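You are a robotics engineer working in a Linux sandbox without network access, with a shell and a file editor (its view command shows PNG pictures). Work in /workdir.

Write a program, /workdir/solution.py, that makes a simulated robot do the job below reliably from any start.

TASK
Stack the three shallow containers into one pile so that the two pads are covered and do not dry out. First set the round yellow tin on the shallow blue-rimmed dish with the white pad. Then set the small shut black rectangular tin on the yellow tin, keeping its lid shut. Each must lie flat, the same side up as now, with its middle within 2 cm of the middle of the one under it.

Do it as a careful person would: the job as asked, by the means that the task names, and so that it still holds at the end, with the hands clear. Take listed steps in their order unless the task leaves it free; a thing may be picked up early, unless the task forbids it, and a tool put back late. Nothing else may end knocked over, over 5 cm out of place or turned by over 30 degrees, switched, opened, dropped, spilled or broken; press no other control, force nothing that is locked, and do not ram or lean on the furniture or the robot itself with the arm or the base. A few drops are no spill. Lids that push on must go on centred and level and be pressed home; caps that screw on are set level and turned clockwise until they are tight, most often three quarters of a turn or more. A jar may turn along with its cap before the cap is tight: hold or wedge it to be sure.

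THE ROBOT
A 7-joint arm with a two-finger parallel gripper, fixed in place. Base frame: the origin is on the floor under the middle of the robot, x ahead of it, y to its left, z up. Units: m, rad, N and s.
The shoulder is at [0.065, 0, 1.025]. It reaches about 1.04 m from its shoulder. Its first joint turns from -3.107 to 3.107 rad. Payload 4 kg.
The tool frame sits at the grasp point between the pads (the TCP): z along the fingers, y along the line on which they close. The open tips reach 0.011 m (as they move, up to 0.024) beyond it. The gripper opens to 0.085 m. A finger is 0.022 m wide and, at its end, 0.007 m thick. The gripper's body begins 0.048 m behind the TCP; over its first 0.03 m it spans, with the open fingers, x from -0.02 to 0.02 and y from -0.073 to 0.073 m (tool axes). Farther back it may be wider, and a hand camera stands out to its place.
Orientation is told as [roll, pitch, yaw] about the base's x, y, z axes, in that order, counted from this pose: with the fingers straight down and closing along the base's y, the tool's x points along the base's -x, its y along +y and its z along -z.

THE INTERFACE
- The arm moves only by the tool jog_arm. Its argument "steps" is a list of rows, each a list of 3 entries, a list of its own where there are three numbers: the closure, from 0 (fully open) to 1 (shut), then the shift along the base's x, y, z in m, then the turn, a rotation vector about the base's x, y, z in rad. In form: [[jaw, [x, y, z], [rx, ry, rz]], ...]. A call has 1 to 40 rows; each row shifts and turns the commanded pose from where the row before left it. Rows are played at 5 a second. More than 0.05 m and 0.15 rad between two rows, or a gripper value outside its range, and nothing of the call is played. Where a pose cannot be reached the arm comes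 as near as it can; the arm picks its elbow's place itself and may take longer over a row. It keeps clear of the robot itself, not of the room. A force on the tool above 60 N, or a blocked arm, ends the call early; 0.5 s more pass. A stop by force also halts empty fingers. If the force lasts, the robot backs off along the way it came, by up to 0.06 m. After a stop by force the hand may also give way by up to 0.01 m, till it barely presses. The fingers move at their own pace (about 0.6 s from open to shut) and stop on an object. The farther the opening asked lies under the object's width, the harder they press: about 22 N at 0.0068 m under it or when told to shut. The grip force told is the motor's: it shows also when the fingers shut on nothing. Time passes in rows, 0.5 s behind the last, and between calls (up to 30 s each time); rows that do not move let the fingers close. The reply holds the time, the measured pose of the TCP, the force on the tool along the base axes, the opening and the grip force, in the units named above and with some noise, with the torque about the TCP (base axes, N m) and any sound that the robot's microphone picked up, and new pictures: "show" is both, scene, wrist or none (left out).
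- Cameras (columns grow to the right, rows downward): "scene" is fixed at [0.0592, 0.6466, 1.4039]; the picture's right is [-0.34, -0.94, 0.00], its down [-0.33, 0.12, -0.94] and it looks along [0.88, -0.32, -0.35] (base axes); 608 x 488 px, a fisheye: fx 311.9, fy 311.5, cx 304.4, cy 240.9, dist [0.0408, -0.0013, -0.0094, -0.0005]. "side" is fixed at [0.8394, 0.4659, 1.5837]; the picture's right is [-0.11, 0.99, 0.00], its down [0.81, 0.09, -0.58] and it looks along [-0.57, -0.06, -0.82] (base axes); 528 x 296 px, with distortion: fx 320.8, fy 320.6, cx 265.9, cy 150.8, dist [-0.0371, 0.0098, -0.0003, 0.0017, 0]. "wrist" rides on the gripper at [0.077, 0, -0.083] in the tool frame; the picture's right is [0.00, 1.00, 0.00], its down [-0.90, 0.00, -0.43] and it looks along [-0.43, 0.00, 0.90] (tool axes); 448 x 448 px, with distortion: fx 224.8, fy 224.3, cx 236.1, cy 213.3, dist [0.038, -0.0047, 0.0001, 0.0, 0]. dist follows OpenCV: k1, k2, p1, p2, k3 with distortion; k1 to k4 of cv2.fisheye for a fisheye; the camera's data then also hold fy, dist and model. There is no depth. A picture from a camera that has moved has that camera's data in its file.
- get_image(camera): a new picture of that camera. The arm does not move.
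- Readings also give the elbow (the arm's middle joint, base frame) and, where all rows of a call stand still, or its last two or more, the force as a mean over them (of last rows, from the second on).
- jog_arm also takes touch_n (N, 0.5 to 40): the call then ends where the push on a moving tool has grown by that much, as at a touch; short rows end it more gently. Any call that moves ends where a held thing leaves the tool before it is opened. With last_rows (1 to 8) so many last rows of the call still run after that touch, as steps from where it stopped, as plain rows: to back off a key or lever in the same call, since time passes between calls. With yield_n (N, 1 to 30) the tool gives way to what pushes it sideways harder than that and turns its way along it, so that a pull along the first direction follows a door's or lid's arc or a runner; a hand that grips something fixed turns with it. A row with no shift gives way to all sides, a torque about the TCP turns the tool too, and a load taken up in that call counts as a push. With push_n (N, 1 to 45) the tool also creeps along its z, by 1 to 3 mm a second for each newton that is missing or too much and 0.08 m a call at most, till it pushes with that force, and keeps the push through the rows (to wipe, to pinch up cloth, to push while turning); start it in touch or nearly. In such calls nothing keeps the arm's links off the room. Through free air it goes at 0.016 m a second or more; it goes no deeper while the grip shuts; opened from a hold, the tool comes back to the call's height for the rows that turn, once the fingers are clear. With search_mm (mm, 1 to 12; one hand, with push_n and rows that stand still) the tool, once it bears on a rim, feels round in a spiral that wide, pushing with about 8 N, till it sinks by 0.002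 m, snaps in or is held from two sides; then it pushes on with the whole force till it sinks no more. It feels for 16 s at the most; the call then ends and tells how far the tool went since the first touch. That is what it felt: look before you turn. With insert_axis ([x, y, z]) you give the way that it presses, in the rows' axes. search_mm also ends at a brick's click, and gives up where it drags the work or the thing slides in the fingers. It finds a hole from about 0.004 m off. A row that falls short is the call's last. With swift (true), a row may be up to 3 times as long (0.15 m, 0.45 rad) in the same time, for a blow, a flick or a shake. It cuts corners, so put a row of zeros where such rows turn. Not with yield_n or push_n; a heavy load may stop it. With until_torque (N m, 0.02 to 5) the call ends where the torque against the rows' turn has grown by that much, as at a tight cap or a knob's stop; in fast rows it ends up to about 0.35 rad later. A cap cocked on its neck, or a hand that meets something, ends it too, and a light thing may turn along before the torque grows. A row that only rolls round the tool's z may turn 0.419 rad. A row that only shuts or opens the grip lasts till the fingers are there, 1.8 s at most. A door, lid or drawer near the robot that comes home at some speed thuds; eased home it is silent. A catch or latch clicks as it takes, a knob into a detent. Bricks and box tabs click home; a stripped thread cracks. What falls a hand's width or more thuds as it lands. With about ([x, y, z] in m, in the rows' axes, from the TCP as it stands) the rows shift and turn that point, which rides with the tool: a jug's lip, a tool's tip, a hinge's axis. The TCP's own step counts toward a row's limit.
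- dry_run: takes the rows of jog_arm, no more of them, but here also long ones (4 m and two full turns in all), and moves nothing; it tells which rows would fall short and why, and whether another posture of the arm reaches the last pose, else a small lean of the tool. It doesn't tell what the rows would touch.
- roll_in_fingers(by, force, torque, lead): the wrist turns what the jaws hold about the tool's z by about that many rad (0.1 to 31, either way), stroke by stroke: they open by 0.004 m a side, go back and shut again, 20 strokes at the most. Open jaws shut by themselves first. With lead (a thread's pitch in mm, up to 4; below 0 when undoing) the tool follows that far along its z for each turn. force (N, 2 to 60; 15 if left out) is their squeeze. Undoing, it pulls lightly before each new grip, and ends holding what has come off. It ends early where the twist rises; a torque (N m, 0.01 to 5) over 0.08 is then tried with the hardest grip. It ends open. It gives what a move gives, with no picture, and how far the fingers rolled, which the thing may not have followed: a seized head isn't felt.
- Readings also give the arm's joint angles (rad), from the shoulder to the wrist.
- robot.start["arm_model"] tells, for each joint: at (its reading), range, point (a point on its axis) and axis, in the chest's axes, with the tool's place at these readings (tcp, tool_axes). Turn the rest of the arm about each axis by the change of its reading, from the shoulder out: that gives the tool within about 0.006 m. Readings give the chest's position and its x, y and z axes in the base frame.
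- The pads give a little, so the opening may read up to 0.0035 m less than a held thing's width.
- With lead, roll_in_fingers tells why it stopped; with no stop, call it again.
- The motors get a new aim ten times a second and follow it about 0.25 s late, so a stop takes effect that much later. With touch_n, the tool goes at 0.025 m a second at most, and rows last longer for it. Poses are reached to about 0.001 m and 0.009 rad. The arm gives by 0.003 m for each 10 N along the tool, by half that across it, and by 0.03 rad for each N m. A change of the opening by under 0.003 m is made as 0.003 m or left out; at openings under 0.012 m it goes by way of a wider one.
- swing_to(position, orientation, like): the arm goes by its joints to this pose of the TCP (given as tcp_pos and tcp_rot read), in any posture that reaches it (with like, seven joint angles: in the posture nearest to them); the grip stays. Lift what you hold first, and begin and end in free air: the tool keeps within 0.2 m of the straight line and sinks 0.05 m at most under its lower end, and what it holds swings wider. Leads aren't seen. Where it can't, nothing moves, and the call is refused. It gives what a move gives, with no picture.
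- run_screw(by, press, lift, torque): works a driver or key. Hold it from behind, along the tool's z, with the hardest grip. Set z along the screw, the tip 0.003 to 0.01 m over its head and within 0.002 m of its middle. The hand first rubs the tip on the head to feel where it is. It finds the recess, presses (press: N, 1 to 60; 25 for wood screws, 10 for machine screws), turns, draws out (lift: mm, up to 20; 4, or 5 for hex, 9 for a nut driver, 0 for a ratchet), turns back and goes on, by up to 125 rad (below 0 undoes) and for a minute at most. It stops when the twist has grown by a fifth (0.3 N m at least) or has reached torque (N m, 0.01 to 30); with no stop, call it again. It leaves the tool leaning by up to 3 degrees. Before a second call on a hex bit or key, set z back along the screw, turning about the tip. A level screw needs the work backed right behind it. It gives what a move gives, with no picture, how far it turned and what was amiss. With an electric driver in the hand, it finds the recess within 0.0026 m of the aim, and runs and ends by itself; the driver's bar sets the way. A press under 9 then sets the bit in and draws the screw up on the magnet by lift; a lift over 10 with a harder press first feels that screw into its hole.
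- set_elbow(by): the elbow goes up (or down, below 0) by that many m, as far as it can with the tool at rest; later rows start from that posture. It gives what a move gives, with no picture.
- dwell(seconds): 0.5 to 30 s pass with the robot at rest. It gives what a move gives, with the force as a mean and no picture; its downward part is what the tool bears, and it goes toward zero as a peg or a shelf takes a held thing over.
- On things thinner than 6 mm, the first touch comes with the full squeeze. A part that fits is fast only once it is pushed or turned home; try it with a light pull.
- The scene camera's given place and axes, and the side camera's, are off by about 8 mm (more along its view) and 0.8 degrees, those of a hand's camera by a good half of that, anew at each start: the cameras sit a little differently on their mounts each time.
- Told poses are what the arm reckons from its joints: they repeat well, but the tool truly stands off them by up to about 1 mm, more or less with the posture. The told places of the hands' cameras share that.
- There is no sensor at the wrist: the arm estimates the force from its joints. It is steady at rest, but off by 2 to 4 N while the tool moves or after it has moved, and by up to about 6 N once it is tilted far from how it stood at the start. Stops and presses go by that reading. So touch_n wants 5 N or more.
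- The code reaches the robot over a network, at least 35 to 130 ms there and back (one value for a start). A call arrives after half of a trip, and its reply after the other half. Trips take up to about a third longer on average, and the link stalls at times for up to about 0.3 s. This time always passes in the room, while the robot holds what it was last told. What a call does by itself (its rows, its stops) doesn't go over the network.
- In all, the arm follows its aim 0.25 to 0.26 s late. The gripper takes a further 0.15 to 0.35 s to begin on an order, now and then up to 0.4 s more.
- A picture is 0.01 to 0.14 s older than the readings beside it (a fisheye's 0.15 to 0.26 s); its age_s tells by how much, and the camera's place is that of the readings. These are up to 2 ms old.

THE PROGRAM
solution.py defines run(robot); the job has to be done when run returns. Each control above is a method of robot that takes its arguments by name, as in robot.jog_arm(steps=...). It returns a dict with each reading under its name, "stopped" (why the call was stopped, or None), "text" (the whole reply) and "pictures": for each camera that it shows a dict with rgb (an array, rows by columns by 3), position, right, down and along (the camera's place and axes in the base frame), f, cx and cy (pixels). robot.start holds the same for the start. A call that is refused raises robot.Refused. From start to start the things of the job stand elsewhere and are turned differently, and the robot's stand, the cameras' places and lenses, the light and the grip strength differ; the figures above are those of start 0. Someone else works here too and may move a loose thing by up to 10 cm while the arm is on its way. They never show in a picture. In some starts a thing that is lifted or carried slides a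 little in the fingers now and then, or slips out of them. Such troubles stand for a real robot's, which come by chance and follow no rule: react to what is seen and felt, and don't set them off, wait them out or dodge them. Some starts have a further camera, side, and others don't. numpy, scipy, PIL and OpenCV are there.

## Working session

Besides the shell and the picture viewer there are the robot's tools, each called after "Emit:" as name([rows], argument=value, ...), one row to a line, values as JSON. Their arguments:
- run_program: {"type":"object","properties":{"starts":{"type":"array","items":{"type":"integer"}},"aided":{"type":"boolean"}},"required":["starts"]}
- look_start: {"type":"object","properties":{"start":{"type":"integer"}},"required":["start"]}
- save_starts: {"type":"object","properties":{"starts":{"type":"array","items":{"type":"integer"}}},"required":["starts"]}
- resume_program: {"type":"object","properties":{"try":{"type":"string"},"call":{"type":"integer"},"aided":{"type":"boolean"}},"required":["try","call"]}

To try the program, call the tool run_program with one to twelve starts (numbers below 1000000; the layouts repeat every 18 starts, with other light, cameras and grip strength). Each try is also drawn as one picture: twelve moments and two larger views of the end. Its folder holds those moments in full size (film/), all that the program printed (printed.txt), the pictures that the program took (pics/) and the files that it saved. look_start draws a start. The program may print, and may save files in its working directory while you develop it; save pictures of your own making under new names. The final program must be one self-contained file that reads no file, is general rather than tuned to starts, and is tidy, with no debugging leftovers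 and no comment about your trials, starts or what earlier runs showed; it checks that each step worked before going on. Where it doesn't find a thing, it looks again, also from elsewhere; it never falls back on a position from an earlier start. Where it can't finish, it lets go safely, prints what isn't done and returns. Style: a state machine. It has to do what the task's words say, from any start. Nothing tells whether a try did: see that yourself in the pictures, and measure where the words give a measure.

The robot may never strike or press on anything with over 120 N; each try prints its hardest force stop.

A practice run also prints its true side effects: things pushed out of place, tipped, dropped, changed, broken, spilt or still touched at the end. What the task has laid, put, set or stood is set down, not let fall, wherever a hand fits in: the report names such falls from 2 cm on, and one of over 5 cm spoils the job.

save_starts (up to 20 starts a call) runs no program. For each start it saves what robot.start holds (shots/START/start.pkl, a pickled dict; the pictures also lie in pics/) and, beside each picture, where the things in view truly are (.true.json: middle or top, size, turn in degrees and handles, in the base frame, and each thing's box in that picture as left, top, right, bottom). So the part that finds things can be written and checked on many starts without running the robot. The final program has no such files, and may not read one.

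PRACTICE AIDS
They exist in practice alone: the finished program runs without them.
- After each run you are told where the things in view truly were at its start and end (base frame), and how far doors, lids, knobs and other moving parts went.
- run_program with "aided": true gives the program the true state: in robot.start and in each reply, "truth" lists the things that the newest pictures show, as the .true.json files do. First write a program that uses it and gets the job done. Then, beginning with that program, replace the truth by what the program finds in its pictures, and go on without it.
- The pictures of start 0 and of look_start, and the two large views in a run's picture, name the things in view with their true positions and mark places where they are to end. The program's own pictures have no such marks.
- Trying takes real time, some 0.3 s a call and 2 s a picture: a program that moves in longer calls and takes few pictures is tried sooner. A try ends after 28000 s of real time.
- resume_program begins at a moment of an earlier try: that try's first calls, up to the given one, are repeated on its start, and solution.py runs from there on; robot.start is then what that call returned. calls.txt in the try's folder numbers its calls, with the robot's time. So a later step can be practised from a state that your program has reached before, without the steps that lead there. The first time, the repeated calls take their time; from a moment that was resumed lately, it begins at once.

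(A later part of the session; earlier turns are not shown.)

Emit:
run_program(starts=[2,8], aided=true)

```text
start 2: the program ran to its end; ended at 96 s after 41 calls; force stops 0; side effects: none; picture: runs/005_start2/film.png
truly, at the start (base frame, m): oil pad tin middle [0.167, 0.71, 0.856], turned 85.0 degrees; alcohol pad dish middle [0.525, 0.205, 0.856], turned -81.0 degrees; pick tin middle [0.581, 0.094, 0.854], turned -60.0 degrees
truly, at the end (base frame, m): oil pad tin middle [0.524, 0.207, 0.867], turned -25.0 degrees; alcohol pad dish middle [0.525, 0.205, 0.856], turned -81.0 degrees; pick tin middle [0.524, 0.205, 0.877], turned -14.0 degrees; pick tin lid middle [0.524, 0.204, 0.883], turned to 0.0 degrees (shut 0.0, open 120.0); gold control knob middle [0.648, 0.415, 0.857], turned -45.0 degrees; gold control knob middle [0.478, 0.58, 0.857], turned -45.0 degrees; gold control knob middle [0.466, 0.622, 0.857], turned -45.0 degrees; gold control knob middle [0.428, 0.683, 0.857], turned -45.0 degrees; tone link middle [0.6, 0.668, 0.905]
truly, parts that move: pick tin lid turns from 0 (shut) to 120 (open) degrees: -0 at the start, -0 to -0 on the way, 0 at the end; meter key slides from 0 (shut) to 2 (open) mm: -0 at the start, -0 to -0 on the way, -0 at the end; scale key slides from 0 (shut) to 2 (open) mm: -0 at the start, -0 to -0 on the way, -0 at the end; vibrato arm turns from 0 (shut) to 130 (open) degrees: 0 at the start, 0 to 0 on the way, 0 at the end
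The yellow tin lies on the blue-rimmed dish, 2 mm off its middle.
The black tin lies on the yellow tin, 3 mm off its middle.

start 8: the program ran to its end; ended at 308 s after 153 calls; force stops 0; side effects: none; picture: runs/005_start8/film.png
truly, at the start (base frame, m): oil pad tin middle [0.337, 0.516, 0.856], turned -76.0 degrees; alcohol pad dish middle [0.404, 0.398, 0.856], turned 71.0 degrees; pick tin middle [0.506, 0.355, 0.854], turned -30.0 degrees
truly, at the end (base frame, m): oil pad tin middle [0.404, 0.401, 0.867], turned -149.0 degrees; alcohol pad dish middle [0.404, 0.398, 0.856], turned 71.0 degrees; pick tin middle [0.405, 0.402, 0.877], turned -168.0 degrees; pick tin lid middle [0.405, 0.403, 0.885], turned to 6.6 degrees (shut 0.0, open 120.0); gold control knob middle [0.478, 0.58, 0.857], turned -45.0 degrees; gold control knob middle [0.466, 0.622, 0.857], turned -45.0 degrees; gold control knob middle [0.428, 0.683, 0.857], turned -45.0 degrees; gold control knob middle [0.648, 0.415, 0.857], turned -45.0 degrees; felt oil dauber middle [0.304, 0.771, 0.877], turned -10.0 degrees; tone link middle [0.6, 0.668, 0.905]; neck tone pot shaft middle [0.579, 0.697, 0.932], turned to 95.0 degrees (shut 0.0, open 300.0); neck tone pot middle [0.59, 0.7, 0.914], turned -73.0 degrees; felt polishing block middle [0.254, 0.842, 0.864], turned -69.0 degrees; polishing cloth middle [0.622, 0.714, 0.9], its own corners [[0.513, 0.758, 0.852], [0.648, 0.548, 0.901], [0.744, 0.714, 0.901], [0.603, 0.846, 0.901]], 95% lying open; bridge tone pot shaft middle [0.655, 0.667, 0.929], turned to 205.0 degrees (shut 0.0, open 300.0)
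truly, parts that move: pick tin lid turns from 0 (shut) to 120 (open) degrees: -0 at the start, -0 to 19.6 on the way, 6.6 at the end; neck tone pot shaft turns from 0 (shut) to 300 (open) degrees: 95 at the start, 95 to 95 on the way, 95 at the end; bridge tone pot shaft turns from 0 (shut) to 300 (open) degrees: 205 at the start, 205 to 205 on the way, 205 at the end; vibrato arm turns from 0 (shut) to 130 (open) degrees: 0 at the start, 0 to 0 on the way, 0 at the end; vibrato rocker turns from -2 (shut) to 12 (open) degrees: -0 at the start, -0 to -0 on the way, -0 at the end
CARRY: stopped in row 7: the held thing left the tool; the commanded pose is now the measured one
CARRY: stopped in row 11: the held thing left the tool; the commanded pose is now the measured one
CARRY: stopped in row 8: the held thing left the tool; the commanded pose is now the measured one
SET_DOWN: nothing was felt under the black tin
SET_DOWN: nothing was felt under the black tin
SET_DOWN: nothing was felt under the black tin
PARK: stopped in row 16: the held thing left the tool; the commanded pose is now the measured one
APPROACH: the black tin is no longer seen under the hand
SET_DOWN: nothing was felt under the black tin
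APPROACH: the black tin is no longer seen under the hand
APPROACH: the black tin is no longer seen under the hand
GRASP: the jaws did not close on the black tin
The yellow tin lies on the blue-rimmed dish, 3 mm off its middle.
The black tin lies on the yellow tin, 1 mm off its middle.
```

```bash
cd /workdir && cat src/a_head.py src/b_vision.py
```

```text
"""Stack the yellow tin on the blue-rimmed dish, then the black tin on the yellow one.

The things are found with the wrist camera, by fitting their outlines. A state
machine looks at how they lie, moves the one that is out of place and looks
again, so a thing that was moved or has slipped is simply taken up anew.
"""
import itertools
import math
from dataclasses import dataclass
from enum import Enum, auto

import cv2
import numpy as np
from scipy import ndimage
from scipy.optimize import least_squares
from scipy.spatial.transform import Rotation

UP = np.array([0.0, 0.0, 1.0])

# The robot (m). Tool axes: x toward the camera, y between the pads, z along the fingers.
SHOULDER = np.array([0.065, 0.0, 1.025])
WRIST_TO_TCP = 0.31
EASY_SPAN = 0.70            # shoulder to wrist with the elbow still well bent
FULL_SPAN = 0.725
MAX_LEAN = 0.75
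CAMERA_IN_TOOL = np.array([0.077, 0.0, -0.083])
CAMERA_LEAN = 0.44          # the tool's lean at which the camera looks straight down
FULL_OPENING = 0.085
FINGER_WIDTH = 0.022
FINGER_THICKNESS = 0.007

# The job (m).
USUAL_BENCH_HEIGHT = 0.85   # a first guess; the height is then seen and felt
CENTRED = 0.012             # counts as centred, with room to spare inside the 2 cm
CLEARANCE = 0.012           # between a carried thing and what it is to lie on
TRAVEL_HEIGHT = 0.095       # of the empty hand's TCP over the bench
GATE = 0.085                # how far short of its goal a carried thing waits for a look
SQUEEZE = 0.010             # how far under a thing's width the jaws are told to close
TOUCH = 6.0                 # N
MAX_GRASPS = 30
MAX_STEPS = 300


@dataclass(frozen=True)
class Shape:
    """A flat round or rectangular container, and how its outline shows in a picture."""
    name: str
    length: float
    width: float
    height: float
    is_round: bool
    colour: str             # the colour map in which it stands out
    contrast: float         # the least step of that map across its outline
    lip: float = 0.0        # if set, only the top inside a lip this wide has the colour


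DISH = Shape("blue-rimmed dish", 0.080, 0.080, 0.0115, True, "blue", 0.03)
YELLOW = Shape("yellow tin", 0.063, 0.063, 0.0115, True, "yellow", 0.08, lip=0.0009)
BLACK = Shape("black tin", 0.0435, 0.030, 0.0095, False, "dark", 0.10)
THINGS = (DISH, YELLOW, BLACK)      # the pile, from the bottom up


class Trouble(Exception):
    """A step did not work; the job can go on after another look."""


class Unfinished(Exception):
    """The job cannot be finished."""


# ---------------------------------------------------------------- geometry

def wrap(angle):
    return (angle + math.pi) % math.tau - math.pi


def way(angle):
    """The level unit vector at this angle from the base's x."""
    return np.array([math.cos(angle), math.sin(angle), 0.0])


def bearing(point):
    """The direction of a point from the shoulder."""
    return math.atan2(point[1] - SHOULDER[1], point[0] - SHOULDER[0])


def apart(a, b):
    """The level distance between two points or poses."""
    return math.hypot(a[0] - b[0], a[1] - b[1])


def tool_axes(heading, lean):
    """The tool's axes as columns: camera toward the heading, fingers leaning that way too."""
    x = math.cos(lean) * way(heading) + math.sin(lean) * UP
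    z = math.sin(lean) * way(heading) - math.cos(lean) * UP
    return np.column_stack([x, np.cross(z, x), z])


def tip_reach(opening):
    """How far the fingertips stand beyond the TCP; they swing forward as they close."""
    return math.sqrt(0.057 ** 2 - (opening / 2 - 0.007) ** 2) - 0.033


def span(tcp, heading, lean):
    """The distance from shoulder to wrist in this pose of the tool."""
    return np.linalg.norm(tcp - WRIST_TO_TCP * tool_axes(heading, lean)[:, 2] - SHOULDER)


def least_lean(tcp_at, heading, least=0.0):
    """The least lean with which the TCP at tcp_at(lean) is in easy reach, or None."""
    for lean in np.arange(least, MAX_LEAN, 0.02):
        if span(tcp_at(lean), heading, lean) < EASY_SPAN:
            return lean
    return None


def box_corners(x, y, z):
    return np.array(list(itertools.product(x, y, z)))


# A thing's pose is [x, y, z of its middle, tilt about x, tilt about y, yaw].

def pose_axes(pose):
    tilt = Rotation.from_rotvec([pose[3], pose[4], 0.0])
    return (tilt * Rotation.from_rotvec(pose[5] * UP)).as_matrix()


def tilt_of(pose):
    return math.hypot(pose[3], pose[4])


def placed(points, pose):
    """Points given in a thing's own axes, in the base frame."""
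    return points @ pose_axes(pose).T + pose[:3]


def perimeter(shape, count=48):
    """Points round a shape at its middle height, and their outward normals, in its own axes."""
    if shape.is_round:
        normals = np.array([way(a) for a in np.arange(count) * math.tau / count])
        return normals * shape.length / 2, normals
    half = np.array([shape.length, shape.width, 0.0]) / 2
    points, normals = [], []
    for side in np.arange(4) * math.pi / 2:
        for along in np.linspace(-0.8, 0.8, count // 4):
            points.append((way(side) + along * way(side + math.pi / 2)) * half)
            normals.append(way(side))
    return np.array(points), np.array(normals)


def hull_points(shape, margin=0.0):
    """Points whose hull is the shape grown by a margin, in its own axes."""
    signs = np.array([-1.0, 1.0])
    heights = signs * shape.height / 2
    if not shape.is_round:
        return box_corners(signs * (shape.length / 2 + margin), signs * (shape.width / 2 + margin), heights)
    points, normals = perimeter(shape)
    return np.vstack([points + margin * normals + z * UP for z in heights])


def distance_from(shape, pose, points):
    """The level distance of points from a thing's footprint, negative inside it."""
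    offsets = np.asarray(points)[..., :2] - pose[:2]
    if shape.is_round:
        return np.linalg.norm(offsets, axis=-1) - shape.length / 2
    sides = np.column_stack([way(pose[5])[:2], way(pose[5] + math.pi / 2)[:2]])
    beyond = np.abs(offsets @ sides) - np.array([shape.length, shape.width]) / 2
    return np.linalg.norm(np.maximum(beyond, 0), axis=-1) + np.minimum(beyond.max(axis=-1), 0)


# ---------------------------------------------------------------- seeing

class View:
    """One picture of the wrist camera, as colour maps, with the hand masked out."""

    def __init__(self, picture, tcp, axes, opening, mount):
        self.picture = picture
        self.mount = mount
        rgb = cv2.GaussianBlur(picture["rgb"].astype(np.float32), (0, 0), 0.6)
        self.rgb = rgb / self.bench_colour(rgb)
        red, green, blue = cv2.split(self.rgb)
        warm = np.minimum(red, green)
        self.maps = {
            "yellow": (warm - blue) / (warm + blue + 0.2),
            "blue": (blue - red) / (blue + red + 0.2),
            "dark": -red,
        }
        self.clear = np.ones(rgb.shape[:2], np.uint8)
        self.clear[:2] = self.clear[-2:] = self.clear[:, :2] = self.clear[:, -2:] = 0
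        for part in self.hand_parts(opening):
            self.clear = self.without(part @ axes.T + tcp, self.clear)

    @staticmethod
    def bench_colour(rgb):
        """The colour of the picture's bright grey parts, which sets white and brightness."""
        pixels = rgb[::4, ::4].reshape(-1, 3)
        high, low = pixels.max(axis=1), pixels.min(axis=1)
        grey = low > 0.7 * high
        if grey.sum() < 100:
            return np.full(3, max(float(np.median(high)), 1.0), np.float32)
        bright = grey & (high >= 0.6 * np.percentile(high[grey], 90))
        return np.maximum(np.median(pixels[bright], axis=0), 1.0)

    @staticmethod
    def hand_parts(opening):
        """Boxes round the gripper's body, fingers and links, in the tool's axes."""
        tip, inner = tip_reach(opening), opening / 2
        yield box_corners((-0.02, 0.02), (-0.04, 0.04), (-0.07, -0.055))
        for side in (-1, 1):
            yield box_corners((-0.012, 0.012), (side * (inner - 0.001), side * (inner + 0.014)), (tip - 0.038, tip))
            yield box_corners((-0.008, 0.02), (side * (inner - 0.001), side * 0.08), (-0.06, tip - 0.033))

    def camera(self, mount=None):
        """The camera's place and axes (as rows), corrected by how it sits on its mount."""
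        mount = self.mount if mount is None else mount
        told = np.array([self.picture[key] for key in ("right", "down", "along")])
        return (self.picture["position"] + mount[:3] @ told,
                Rotation.from_rotvec(mount[3:]).as_matrix() @ told)

    def project(self, points, mount=None):
        eye, axes = self.camera(mount)
        local = (points - eye) @ axes.T
        flat = np.clip(local[..., :2] / np.maximum(local[..., 2:], 1e-3), -1.6, 1.6)
        square = (flat ** 2).sum(axis=-1, keepdims=True)
        lens = self.picture
        k1, k2 = lens["dist"][:2]
        return flat * (1 + k1 * square + k2 * square ** 2) * [lens["f"], lens["fy"]] + [lens["cx"], lens["cy"]]

    def pixel_size(self, point):
        return np.linalg.norm(point[:3] - self.camera()[0]) / self.picture["f"]

    def without(self, points, mask):
        """The mask less what the hull of these points covers."""
        hull = cv2.convexHull(np.round(self.project(points)).astype(np.int32))
        return cv2.fillConvexPoly(mask.copy(), hull, 0)

    def unhidden(self, covers, margin=0.0015):
        """The pixels that neither the hand nor these (shape, pose) pairs cover."""
        mask = self.clear
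        for shape, pose in covers:
            mask = self.without(placed(hull_points(shape, margin), pose), mask)
        return mask


def sample(image, pixels):
    """An image's values at a two-dimensional array of pixel positions; 0 outside it."""
    return cv2.remap(image.astype(np.float32), pixels.astype(np.float32), None, cv2.INTER_LINEAR)


def level_grid(xs, ys, z):
    x, y = np.meshgrid(xs, ys, indexing="ij")
    return np.dstack([x, y, np.full_like(x, z)])


def step_across(shape, inside, outside):
    """How clearly values of a shape's colour map fall from inside it to outside it."""
    if shape.colour == "dark":
        return (inside - outside) / (0.2 - inside - outside)
    return inside - outside


def guesses(view, shape, centre, radius, mask, count):
    """The likeliest flat poses of a shape within a radius of a point, at that point's height."""
    cell, border = 0.002, 26
    ticks = np.arange(-round(radius / cell) - border, round(radius / cell) + border + 1) * cell
    pixels = view.project(level_grid(centre[0] + ticks, centre[1] + ticks, centre[2] + shape.height / 2))
    colour, seen = sample(view.maps[shape.colour], pixels), sample(mask, pixels) > 0.99

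    def moved(image, offset):
        i, j = border + np.round(offset[:2] / cell).astype(int)
        return image[i:i + len(ticks) - 2 * border, j:j + len(ticks) - 2 * border]

    if shape is DISH:
        colour = np.maximum(colour, -0.03)
        inner, insets, outsets = cv2.dilate(colour, np.ones((2, 2))), 0.001, (-0.009, 0.009)
    else:
        inner, insets, outsets = colour, 0.004, (0.006,)
    points, normals = perimeter(shape, 24)
    yaws = [0.0] if shape.is_round else np.arange(12) * math.pi / 12
    scores = []
    for yaw in yaws:
        turn = Rotation.from_rotvec(yaw * UP).as_matrix().T
        total = weight = 0.0
        for point, normal in zip(points @ turn, normals @ turn):
            inside = moved(inner, point - insets * normal)
            outside = np.max([moved(colour, point + out * normal) for out in outsets], axis=0)
            valid = moved(seen, point - insets * normal) & moved(seen, point + outsets[-1] * normal)
            total = total + valid * np.clip(step_across(shape, inside, outside) / (3 * shape.contrast), -0.5, 1)
            weight = weight + valid
        scores.append(total / np.maximum(0.6 * weight + 0.4 * len(points), 1))
    best, turn = np.max(scores, axis=0), np.argmax(scores, axis=0)
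    peaks = np.argwhere((best == ndimage.maximum_filter(best, 9)) & (best > 0.15))
    found = []
    for i, j in sorted(peaks, key=lambda peak: -best[tuple(peak)]):
        pose = np.array([centre[0] + ticks[i + border], centre[1] + ticks[j + border], centre[2], 0, 0,
                         yaws[turn[i, j]]])
        if len(found) < count and apart(pose, centre) < radius and all(apart(pose, p) > 0.012 for p in found):
            found.append(pose)
    return found


class Outline:
    """The edges in a picture that lie near the outline of a shape in a supposed pose."""

    def __init__(self, view, shape, pose, reach, mask):
        self.view = view
        points, normals = perimeter(shape)
        eye = (view.camera()[0] - pose[:3]) @ pose_axes(pose)
        wall_shows = (((eye - points) * normals).sum(axis=1) > 0) & (not shape.lip)
        self.points = points - shape.lip * normals + np.outer(np.where(wall_shows, -0.5, 0.5), shape.height * UP)
        pixels = view.project(placed(self.points, pose))
        along = view.project(placed(self.points + 1e-4 * np.cross(UP, normals), pose)) - pixels
        along /= np.linalg.norm(along, axis=1, keepdims=True) + 1e-12
        self.normals = np.column_stack([-along[:, 1], along[:, 0]])

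        reach = max(reach / view.pixel_size(pose), 2.0)
        offsets = np.arange(-math.ceil(2 * reach) - 3, math.ceil(2 * reach) + 4) / 2
        lines = pixels[:, None] + offsets[:, None] * self.normals[:, None]
        profile = np.mean([sample(view.maps[shape.colour], lines + k * along[:, None]) for k in (-1, 0, 1)], axis=0)
        if shape is DISH:
            profile = np.maximum(profile, -0.03)
        free = ndimage.minimum_filter1d(sample(mask, lines), 7, axis=1)[:, 3:-3] > 0.99
        offsets = offsets[3:-3]
        drop = (profile[:, :-6] - profile[:, 6:]) * free
        peak = np.argmax(drop * np.exp(-0.5 * (offsets / reach) ** 2), axis=1)
        rows = np.arange(len(points))
        near = np.abs(offsets - offsets[peak, None]) <= 2
        weights = near * np.maximum(drop - 0.6 * drop[rows, peak, None], 0) + 1e-12
        self.edges = pixels + self.normals * ((weights * offsets).sum(axis=1) / weights.sum(axis=1))[:, None]
        self.visible = free[:, len(offsets) // 2]
        step = step_across(shape, profile[rows, peak], profile[rows, peak + 6])
        self.found = self.visible & (step > shape.contrast)

    def misfit(self, pose, mount=None):
        """How many pixels each found edge lies off the outline in this pose."""
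        pixels = self.view.project(placed(self.points, pose), mount)
        return ((pixels - self.edges) * self.normals).sum(axis=1)[self.found]


def robust(misfit):
    """Residuals whose squares sum to a loss that far outliers hardly add to."""
    return np.sign(misfit) * np.sqrt(2 * np.log1p((misfit / 0.7) ** 2))


@dataclass
class Sighting:
    pose: np.ndarray
    visible: float          # the share of the outline that is in view
    support: float          # the share of that which has an edge where it should

    @property
    def score(self):
        return self.support * (0.6 + 0.4 * self.visible)


def fit(views, shape, guess, slack, covers=()):
    """Fit a pose to the outlines in these views; slack tells how far each number may stray."""
    masks = [view.unhidden(covers) for view in views]
    slack = np.array(slack, float)
    change = np.zeros(6)
    for reach in (0.007, 0.004, 0.002):
        outlines = [Outline(v, shape, guess + change * slack, reach, m) for v, m in zip(views, masks)]
        soften = max(1.0, 0.3 * reach / views[0].pixel_size(guess))

        def residuals(c):
            return np.concatenate([robust(o.misfit(guess + c * slack) / soften) for o in outlines] + [c])

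        change = least_squares(residuals, change, method="lm", max_nfev=50, xtol=1e-3, ftol=1e-3).x
    pose = guess + change * slack
    outlines = [Outline(v, shape, pose, 0.002, m) for v, m in zip(views, masks)]
    visible = np.concatenate([o.visible for o in outlines])
    close = sum((np.abs(o.misfit(pose)) < max(0.8, 0.001 / o.view.pixel_size(pose))).sum() for o in outlines)
    return Sighting(pose, visible.mean(), close / max(visible.sum(), 1))


def top_colour(view, shape, pose, colour, scale):
    """The median of a colour map on a thing's top, along its outline shrunk to this scale."""
    points = perimeter(shape)[0] * scale + shape.height / 2 * UP
    return float(np.median(sample(view.maps[colour], view.project(placed(points, pose))[None])))


def shows_lid(view, sighting):
    """Whether a dark box has the black tin's lid on top: a bluish window in a plain frame."""
    window, frame = (top_colour(view, BLACK, sighting.pose, "blue", scale) for scale in (0.4, 0.88))
    return sighting.visible > 0.6 and window - frame > 0.02


def fit_mount(views, shape, guess):
    """How the camera sits on its mount, from several views of one thing lying flat at a known height."""
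    slack = np.array([0.004] * 3 + [0.006] * 3 + [0.02] * 2)
    sightings = [fit([view], shape, guess, [0.02, 0.02, 0.005, 0, 0, 0]) for view in views]
    outlines = [Outline(v, shape, s.pose, 0.002, v.clear) for v, s in zip(views, sightings)]

    def misfits(change):
        mount, shift = np.split(change * slack, [6])
        pose = guess + np.pad(shift, (0, 4))
        return [outline.misfit(pose, mount) for outline in outlines]

    change = least_squares(lambda c: np.concatenate(misfits(c) + [c]), np.zeros(8)).x
    change = least_squares(lambda c: np.concatenate([robust(m) for m in misfits(c)] + [c]), change).x
    agreement = min((np.abs(m) < 1.0).sum() / len(o.points) for m, o in zip(misfits(change), outlines))
    return (change * slack)[:6], agreement
```

```bash
cd /workdir && cat src/c_arm.py src/d_plan.py
```

```text
# ---------------------------------------------------------------- the arm

class Arm:
    """Moves the tool through waypoints (TCP, heading, lean) and keeps the latest readings."""

    def __init__(self, robot):
        self.robot = robot
        self.opening = FULL_OPENING
        self.read(robot.start)

    def read(self, reply):
        self.reply = reply
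        self.tcp = np.array(reply["tcp_pos"], float)
        self.axes = Rotation.from_euler("xyz", reply["tcp_rot"]).as_matrix() @ np.diag([-1.0, 1.0, -1.0])
        self.width = reply["grip_width"]
        # The heading is counted on with the last joint, so that turns never cross its stop.
        by_joint = bearing(self.tcp) + reply["joint angles"][6]
        self.heading = by_joint + wrap(math.atan2(self.axes[0, 1], -self.axes[1, 1]) - by_joint)
        self.lean = math.asin(self.axes[2, 0])

    @property
    def holding(self):
        return self.width > self.opening + 0.003 and self.reply["grasp_force"] > 4

    def row(self, shift=(0, 0, 0), turn=(0, 0, 0)):
        return [1 - self.opening / FULL_OPENING, [float(v) for v in shift], [float(v) for v in turn]]

    def play(self, rows, **options):
        """Play rows, in as many calls as they take; False if the robot stopped them."""
        for first in range(0, len(rows), 40):
            self.read(self.robot.jog_arm(steps=rows[first:first + 40], **options))
            if self.reply["stopped"]:
                return False
        return True

    def rows_through(self, waypoints, pace):
        here, axes = np.array([*self.tcp, self.heading, self.lean]), self.axes
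        rows = []
        for tcp, heading, lean in waypoints:
            change = np.array([*tcp, heading, lean]) - here
            count = max(1, math.ceil(max(np.linalg.norm(change[:3]) / pace, np.linalg.norm(change[3:]) / 0.11)))
            for _ in range(count):
                here = here + change / count
                turned = tool_axes(*here[3:])
                rows.append(self.row(change[:3] / count, Rotation.from_matrix(turned @ axes.T).as_rotvec()))
                axes = turned
        return rows

    def follow(self, waypoints, pace=0.04, **options):
        """Go through the waypoints and come to rest at the last."""
        finished = self.play(self.rows_through(waypoints, pace) + [self.row()], **options)
        if not finished or np.linalg.norm(self.tcp - waypoints[-1][0]) > 0.008:
            raise Trouble(self.reply["stopped"] or "the arm fell short of its aim")

    def feel_to(self, tcp, pace=0.002):
        """Creep toward a point; True if something was touched on the way."""
        return not self.play(self.rows_through([(tcp, self.heading, self.lean)], pace), touch_n=TOUCH)

    def rise(self, height):
        self.play(self.rows_through([(self.tcp + height * UP, self.heading, self.lean)], 0.02))

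    def set_jaws(self, opening):
        self.opening = min(opening, FULL_OPENING)
        self.play([self.row()] * 3)

    def view(self, mount):
        """The wrist picture of the last move, or a new one."""
        pictures = self.reply.get("pictures") or self.robot.get_image(camera="wrist")["pictures"]
        return View(pictures["wrist"], self.tcp, self.axes, self.width, mount)


# ---------------------------------------------------------------- planning

class Bench:
    """The bench's height, and a map of where its top has been seen to be bare."""

    CELL = 0.005
    XS = np.arange(-0.5, 1.1, CELL)
    YS = np.arange(-0.8, 1.1, CELL)

    def __init__(self):
        self.height = USUAL_BENCH_HEIGHT
        self.bare = np.full((len(self.XS), len(self.YS)), np.nan, np.float32)

    def grid(self):
        return level_grid(self.XS, self.YS, self.height)

    def note(self, view, things):
        """Take in a picture; the things of the job, as (shape, pose), do not count as clutter."""
        pixels = view.project(self.grid())
        rgb = sample(view.rgb, pixels)
        bare = (rgb.min(axis=2) > 0.75 * rgb.max(axis=2)) & (rgb.min(axis=2) > 0.4)
        bare |= sample(view.unhidden(things, 0.005), pixels) < 0.5
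        seen = sample(view.clear, pixels) > 0.99
        self.bare[seen] = np.where(np.isnan(self.bare), bare, 0.6 * self.bare + 0.4 * bare)[seen]

    def room(self):
        """For each cell, how far it is from clutter and from the bench's edge (negative within those)."""
        bare = ndimage.median_filter(np.nan_to_num(self.bare) > 0.45, 3)
        return (ndimage.distance_transform_edt(bare) - ndimage.distance_transform_edt(~bare)) * self.CELL

    def read(self, cells, points):
        """A map's values at these points."""
        index = (np.asarray(points)[..., :2] - [self.XS[0], self.YS[0]]) / self.CELL
        return ndimage.map_coordinates(cells, np.moveaxis(index, -1, 0), order=1, mode="nearest")

    def clear_spot(self, near, margin, keep_off, reach):
        """The nearest point with this much bare bench round it, away from each (point, distance)."""
        grid = self.grid()
        lack = np.maximum(margin - self.room(), 0)
        lack += np.maximum(np.linalg.norm(grid[..., :2] - SHOULDER[:2], axis=2) - reach, 0)
        for point, distance in keep_off:
            lack += np.maximum(distance - np.linalg.norm(grid[..., :2] - point[:2], axis=2), 0)
        cost = np.linalg.norm(grid[..., :2] - near[:2], axis=2) + 20 * lack
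        return grid[np.unravel_index(np.argmin(cost), cost.shape)]


@dataclass
class Grasp:
    tcp: np.ndarray
    heading: float
    lean: float
    width: float            # of the thing between the pads
    opening: float          # on the way down


def tcp_for(point, heading, lean, opening):
    """Where the TCP is with the fingertips round this point and their lowest corners level with it."""
    tips = point + FINGER_WIDTH / 2 * math.sin(lean) * UP
    return tips - tip_reach(opening) * tool_axes(heading, lean)[:, 2]


def plan_grasp(shape, pose, goal, others, bench):
    """The best grasp, as low on the thing as it goes, whose fingers clear the others; or None."""
    foot = np.array([pose[0], pose[1], max(pose[2] - shape.height / 2, bench.height) + 0.0007])
    ahead = bearing(pose)
    if shape.is_round:
        grips = [(ahead + turn, shape.width, 0.0) for turn in np.linspace(-1.6, 1.6, 17)]
    else:
        grips = [(ahead + wrap(pose[5] + k * math.pi / 2 - ahead), (shape.width, shape.length)[k % 2], shift)
                 for k in range(4) for shift in (0.0, -0.006, 0.006)]
    lean_at_goal = least_lean(lambda lean: tcp_for(goal + 0.02 * UP, bearing(goal), lean, 0.04), bearing(goal))
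    if lean_at_goal is None:
        raise Unfinished(f"the place for the {shape.name} is out of reach")
    in_the_way = [(s, p) for s, p in others if p[2] + s.height / 2 > foot[2] + 0.003]
    room = bench.room()
    best, least = None, math.inf
    for (heading, width, shift), gap in itertools.product(grips, (0.008, 0.004)):
        middle = foot + shift * way(heading)
        lean = least_lean(lambda lean: tcp_for(middle, heading, lean, width), heading, lean_at_goal)
        if lean is None or abs(heading - ahead) > 1.9:
            continue
        across = width / 2 + np.linspace(0.002, gap + FINGER_THICKNESS + 0.002, 4)
        along = np.linspace(-0.5, 0.5, 5) * FINGER_WIDTH
        fingers = np.array([middle + a * way(heading) + b * way(heading + math.pi / 2)
                            for a in along for b in np.concatenate([across, -across])])
        free = min([distance_from(s, p, fingers).min() for s, p in in_the_way], default=1.0)
        if free < 0.001:
            continue
        cost = (2 * lean + 0.1 * abs(heading - ahead) + 60 * abs(shift) + 100 * (0.008 - gap)
                + 40 * max(0.008 - free, 0) + np.mean(bench.read(room, fingers) < 0))
        if cost < least:
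            best = Grasp(tcp_for(middle, heading, lean, width), heading, lean, width, width + 2 * gap)
            least = cost
    return best


def step_inward(point, bench):
    """A short level shift that takes a thing away from the bench's edge or from clutter."""
    shifts = np.array([size * way(a) for size in (0.0, 0.015, 0.03) for a in np.arange(16) * math.tau / 16])
    gain = np.minimum(bench.read(bench.room(), point + shifts), 0.04) - 0.4 * np.linalg.norm(shifts, axis=1)
    return shifts[np.argmax(gain)]


def plan_path(start, goal, short, others, bench, reach):
    """Points of a smooth level path that keeps over bare bench and ends `short` before the goal."""
    along = np.linspace(0, 1, 41)[:, None]
    blend = [(1 - along) ** 3, 3 * along * (1 - along) ** 2, 3 * along ** 2 * (1 - along), along ** 3]
    goal = np.array([goal[0], goal[1], start[2]])
    paths = []
    for arrival in bearing(goal) + np.linspace(-2.1, 2.1, 15):
        end = goal - short * way(arrival)
        for departure, share in itertools.product(np.arange(16) * math.tau / 16, (0.2, 0.5)):
            arm = share * apart(start, end)
            corners = (start, start + arm * way(departure), end - arm * way(arrival), end)
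            curve = sum(weight * corner for weight, corner in zip(blend, corners))
            paths.append(np.vstack([curve, (end + goal) / 2]))
    paths = np.array(paths)
    room = bench.read(bench.room(), paths)
    for shape, pose in others:
        room = np.minimum(room, distance_from(shape, pose, paths))
    too_far = np.maximum(np.linalg.norm(paths[..., :2] - SHOULDER[:2], axis=2) - reach, 0)
    toll = 1 + 12 * (np.maximum(0.055 - room, 0) / 0.055) ** 2 + 3000 * too_far
    lengths = np.linalg.norm(np.diff(paths, axis=1), axis=2)
    path = paths[np.argmin((lengths * toll[:, 1:]).sum(axis=1)), :-1]
    travelled = np.concatenate([[0], np.cumsum(np.linalg.norm(np.diff(path, axis=0), axis=1))])
    stops = np.linspace(0, travelled[-1], math.ceil(travelled[-1] / 0.022) + 2)[1:]
    return np.column_stack([np.interp(stops, travelled, path[:, k]) for k in range(3)])
```

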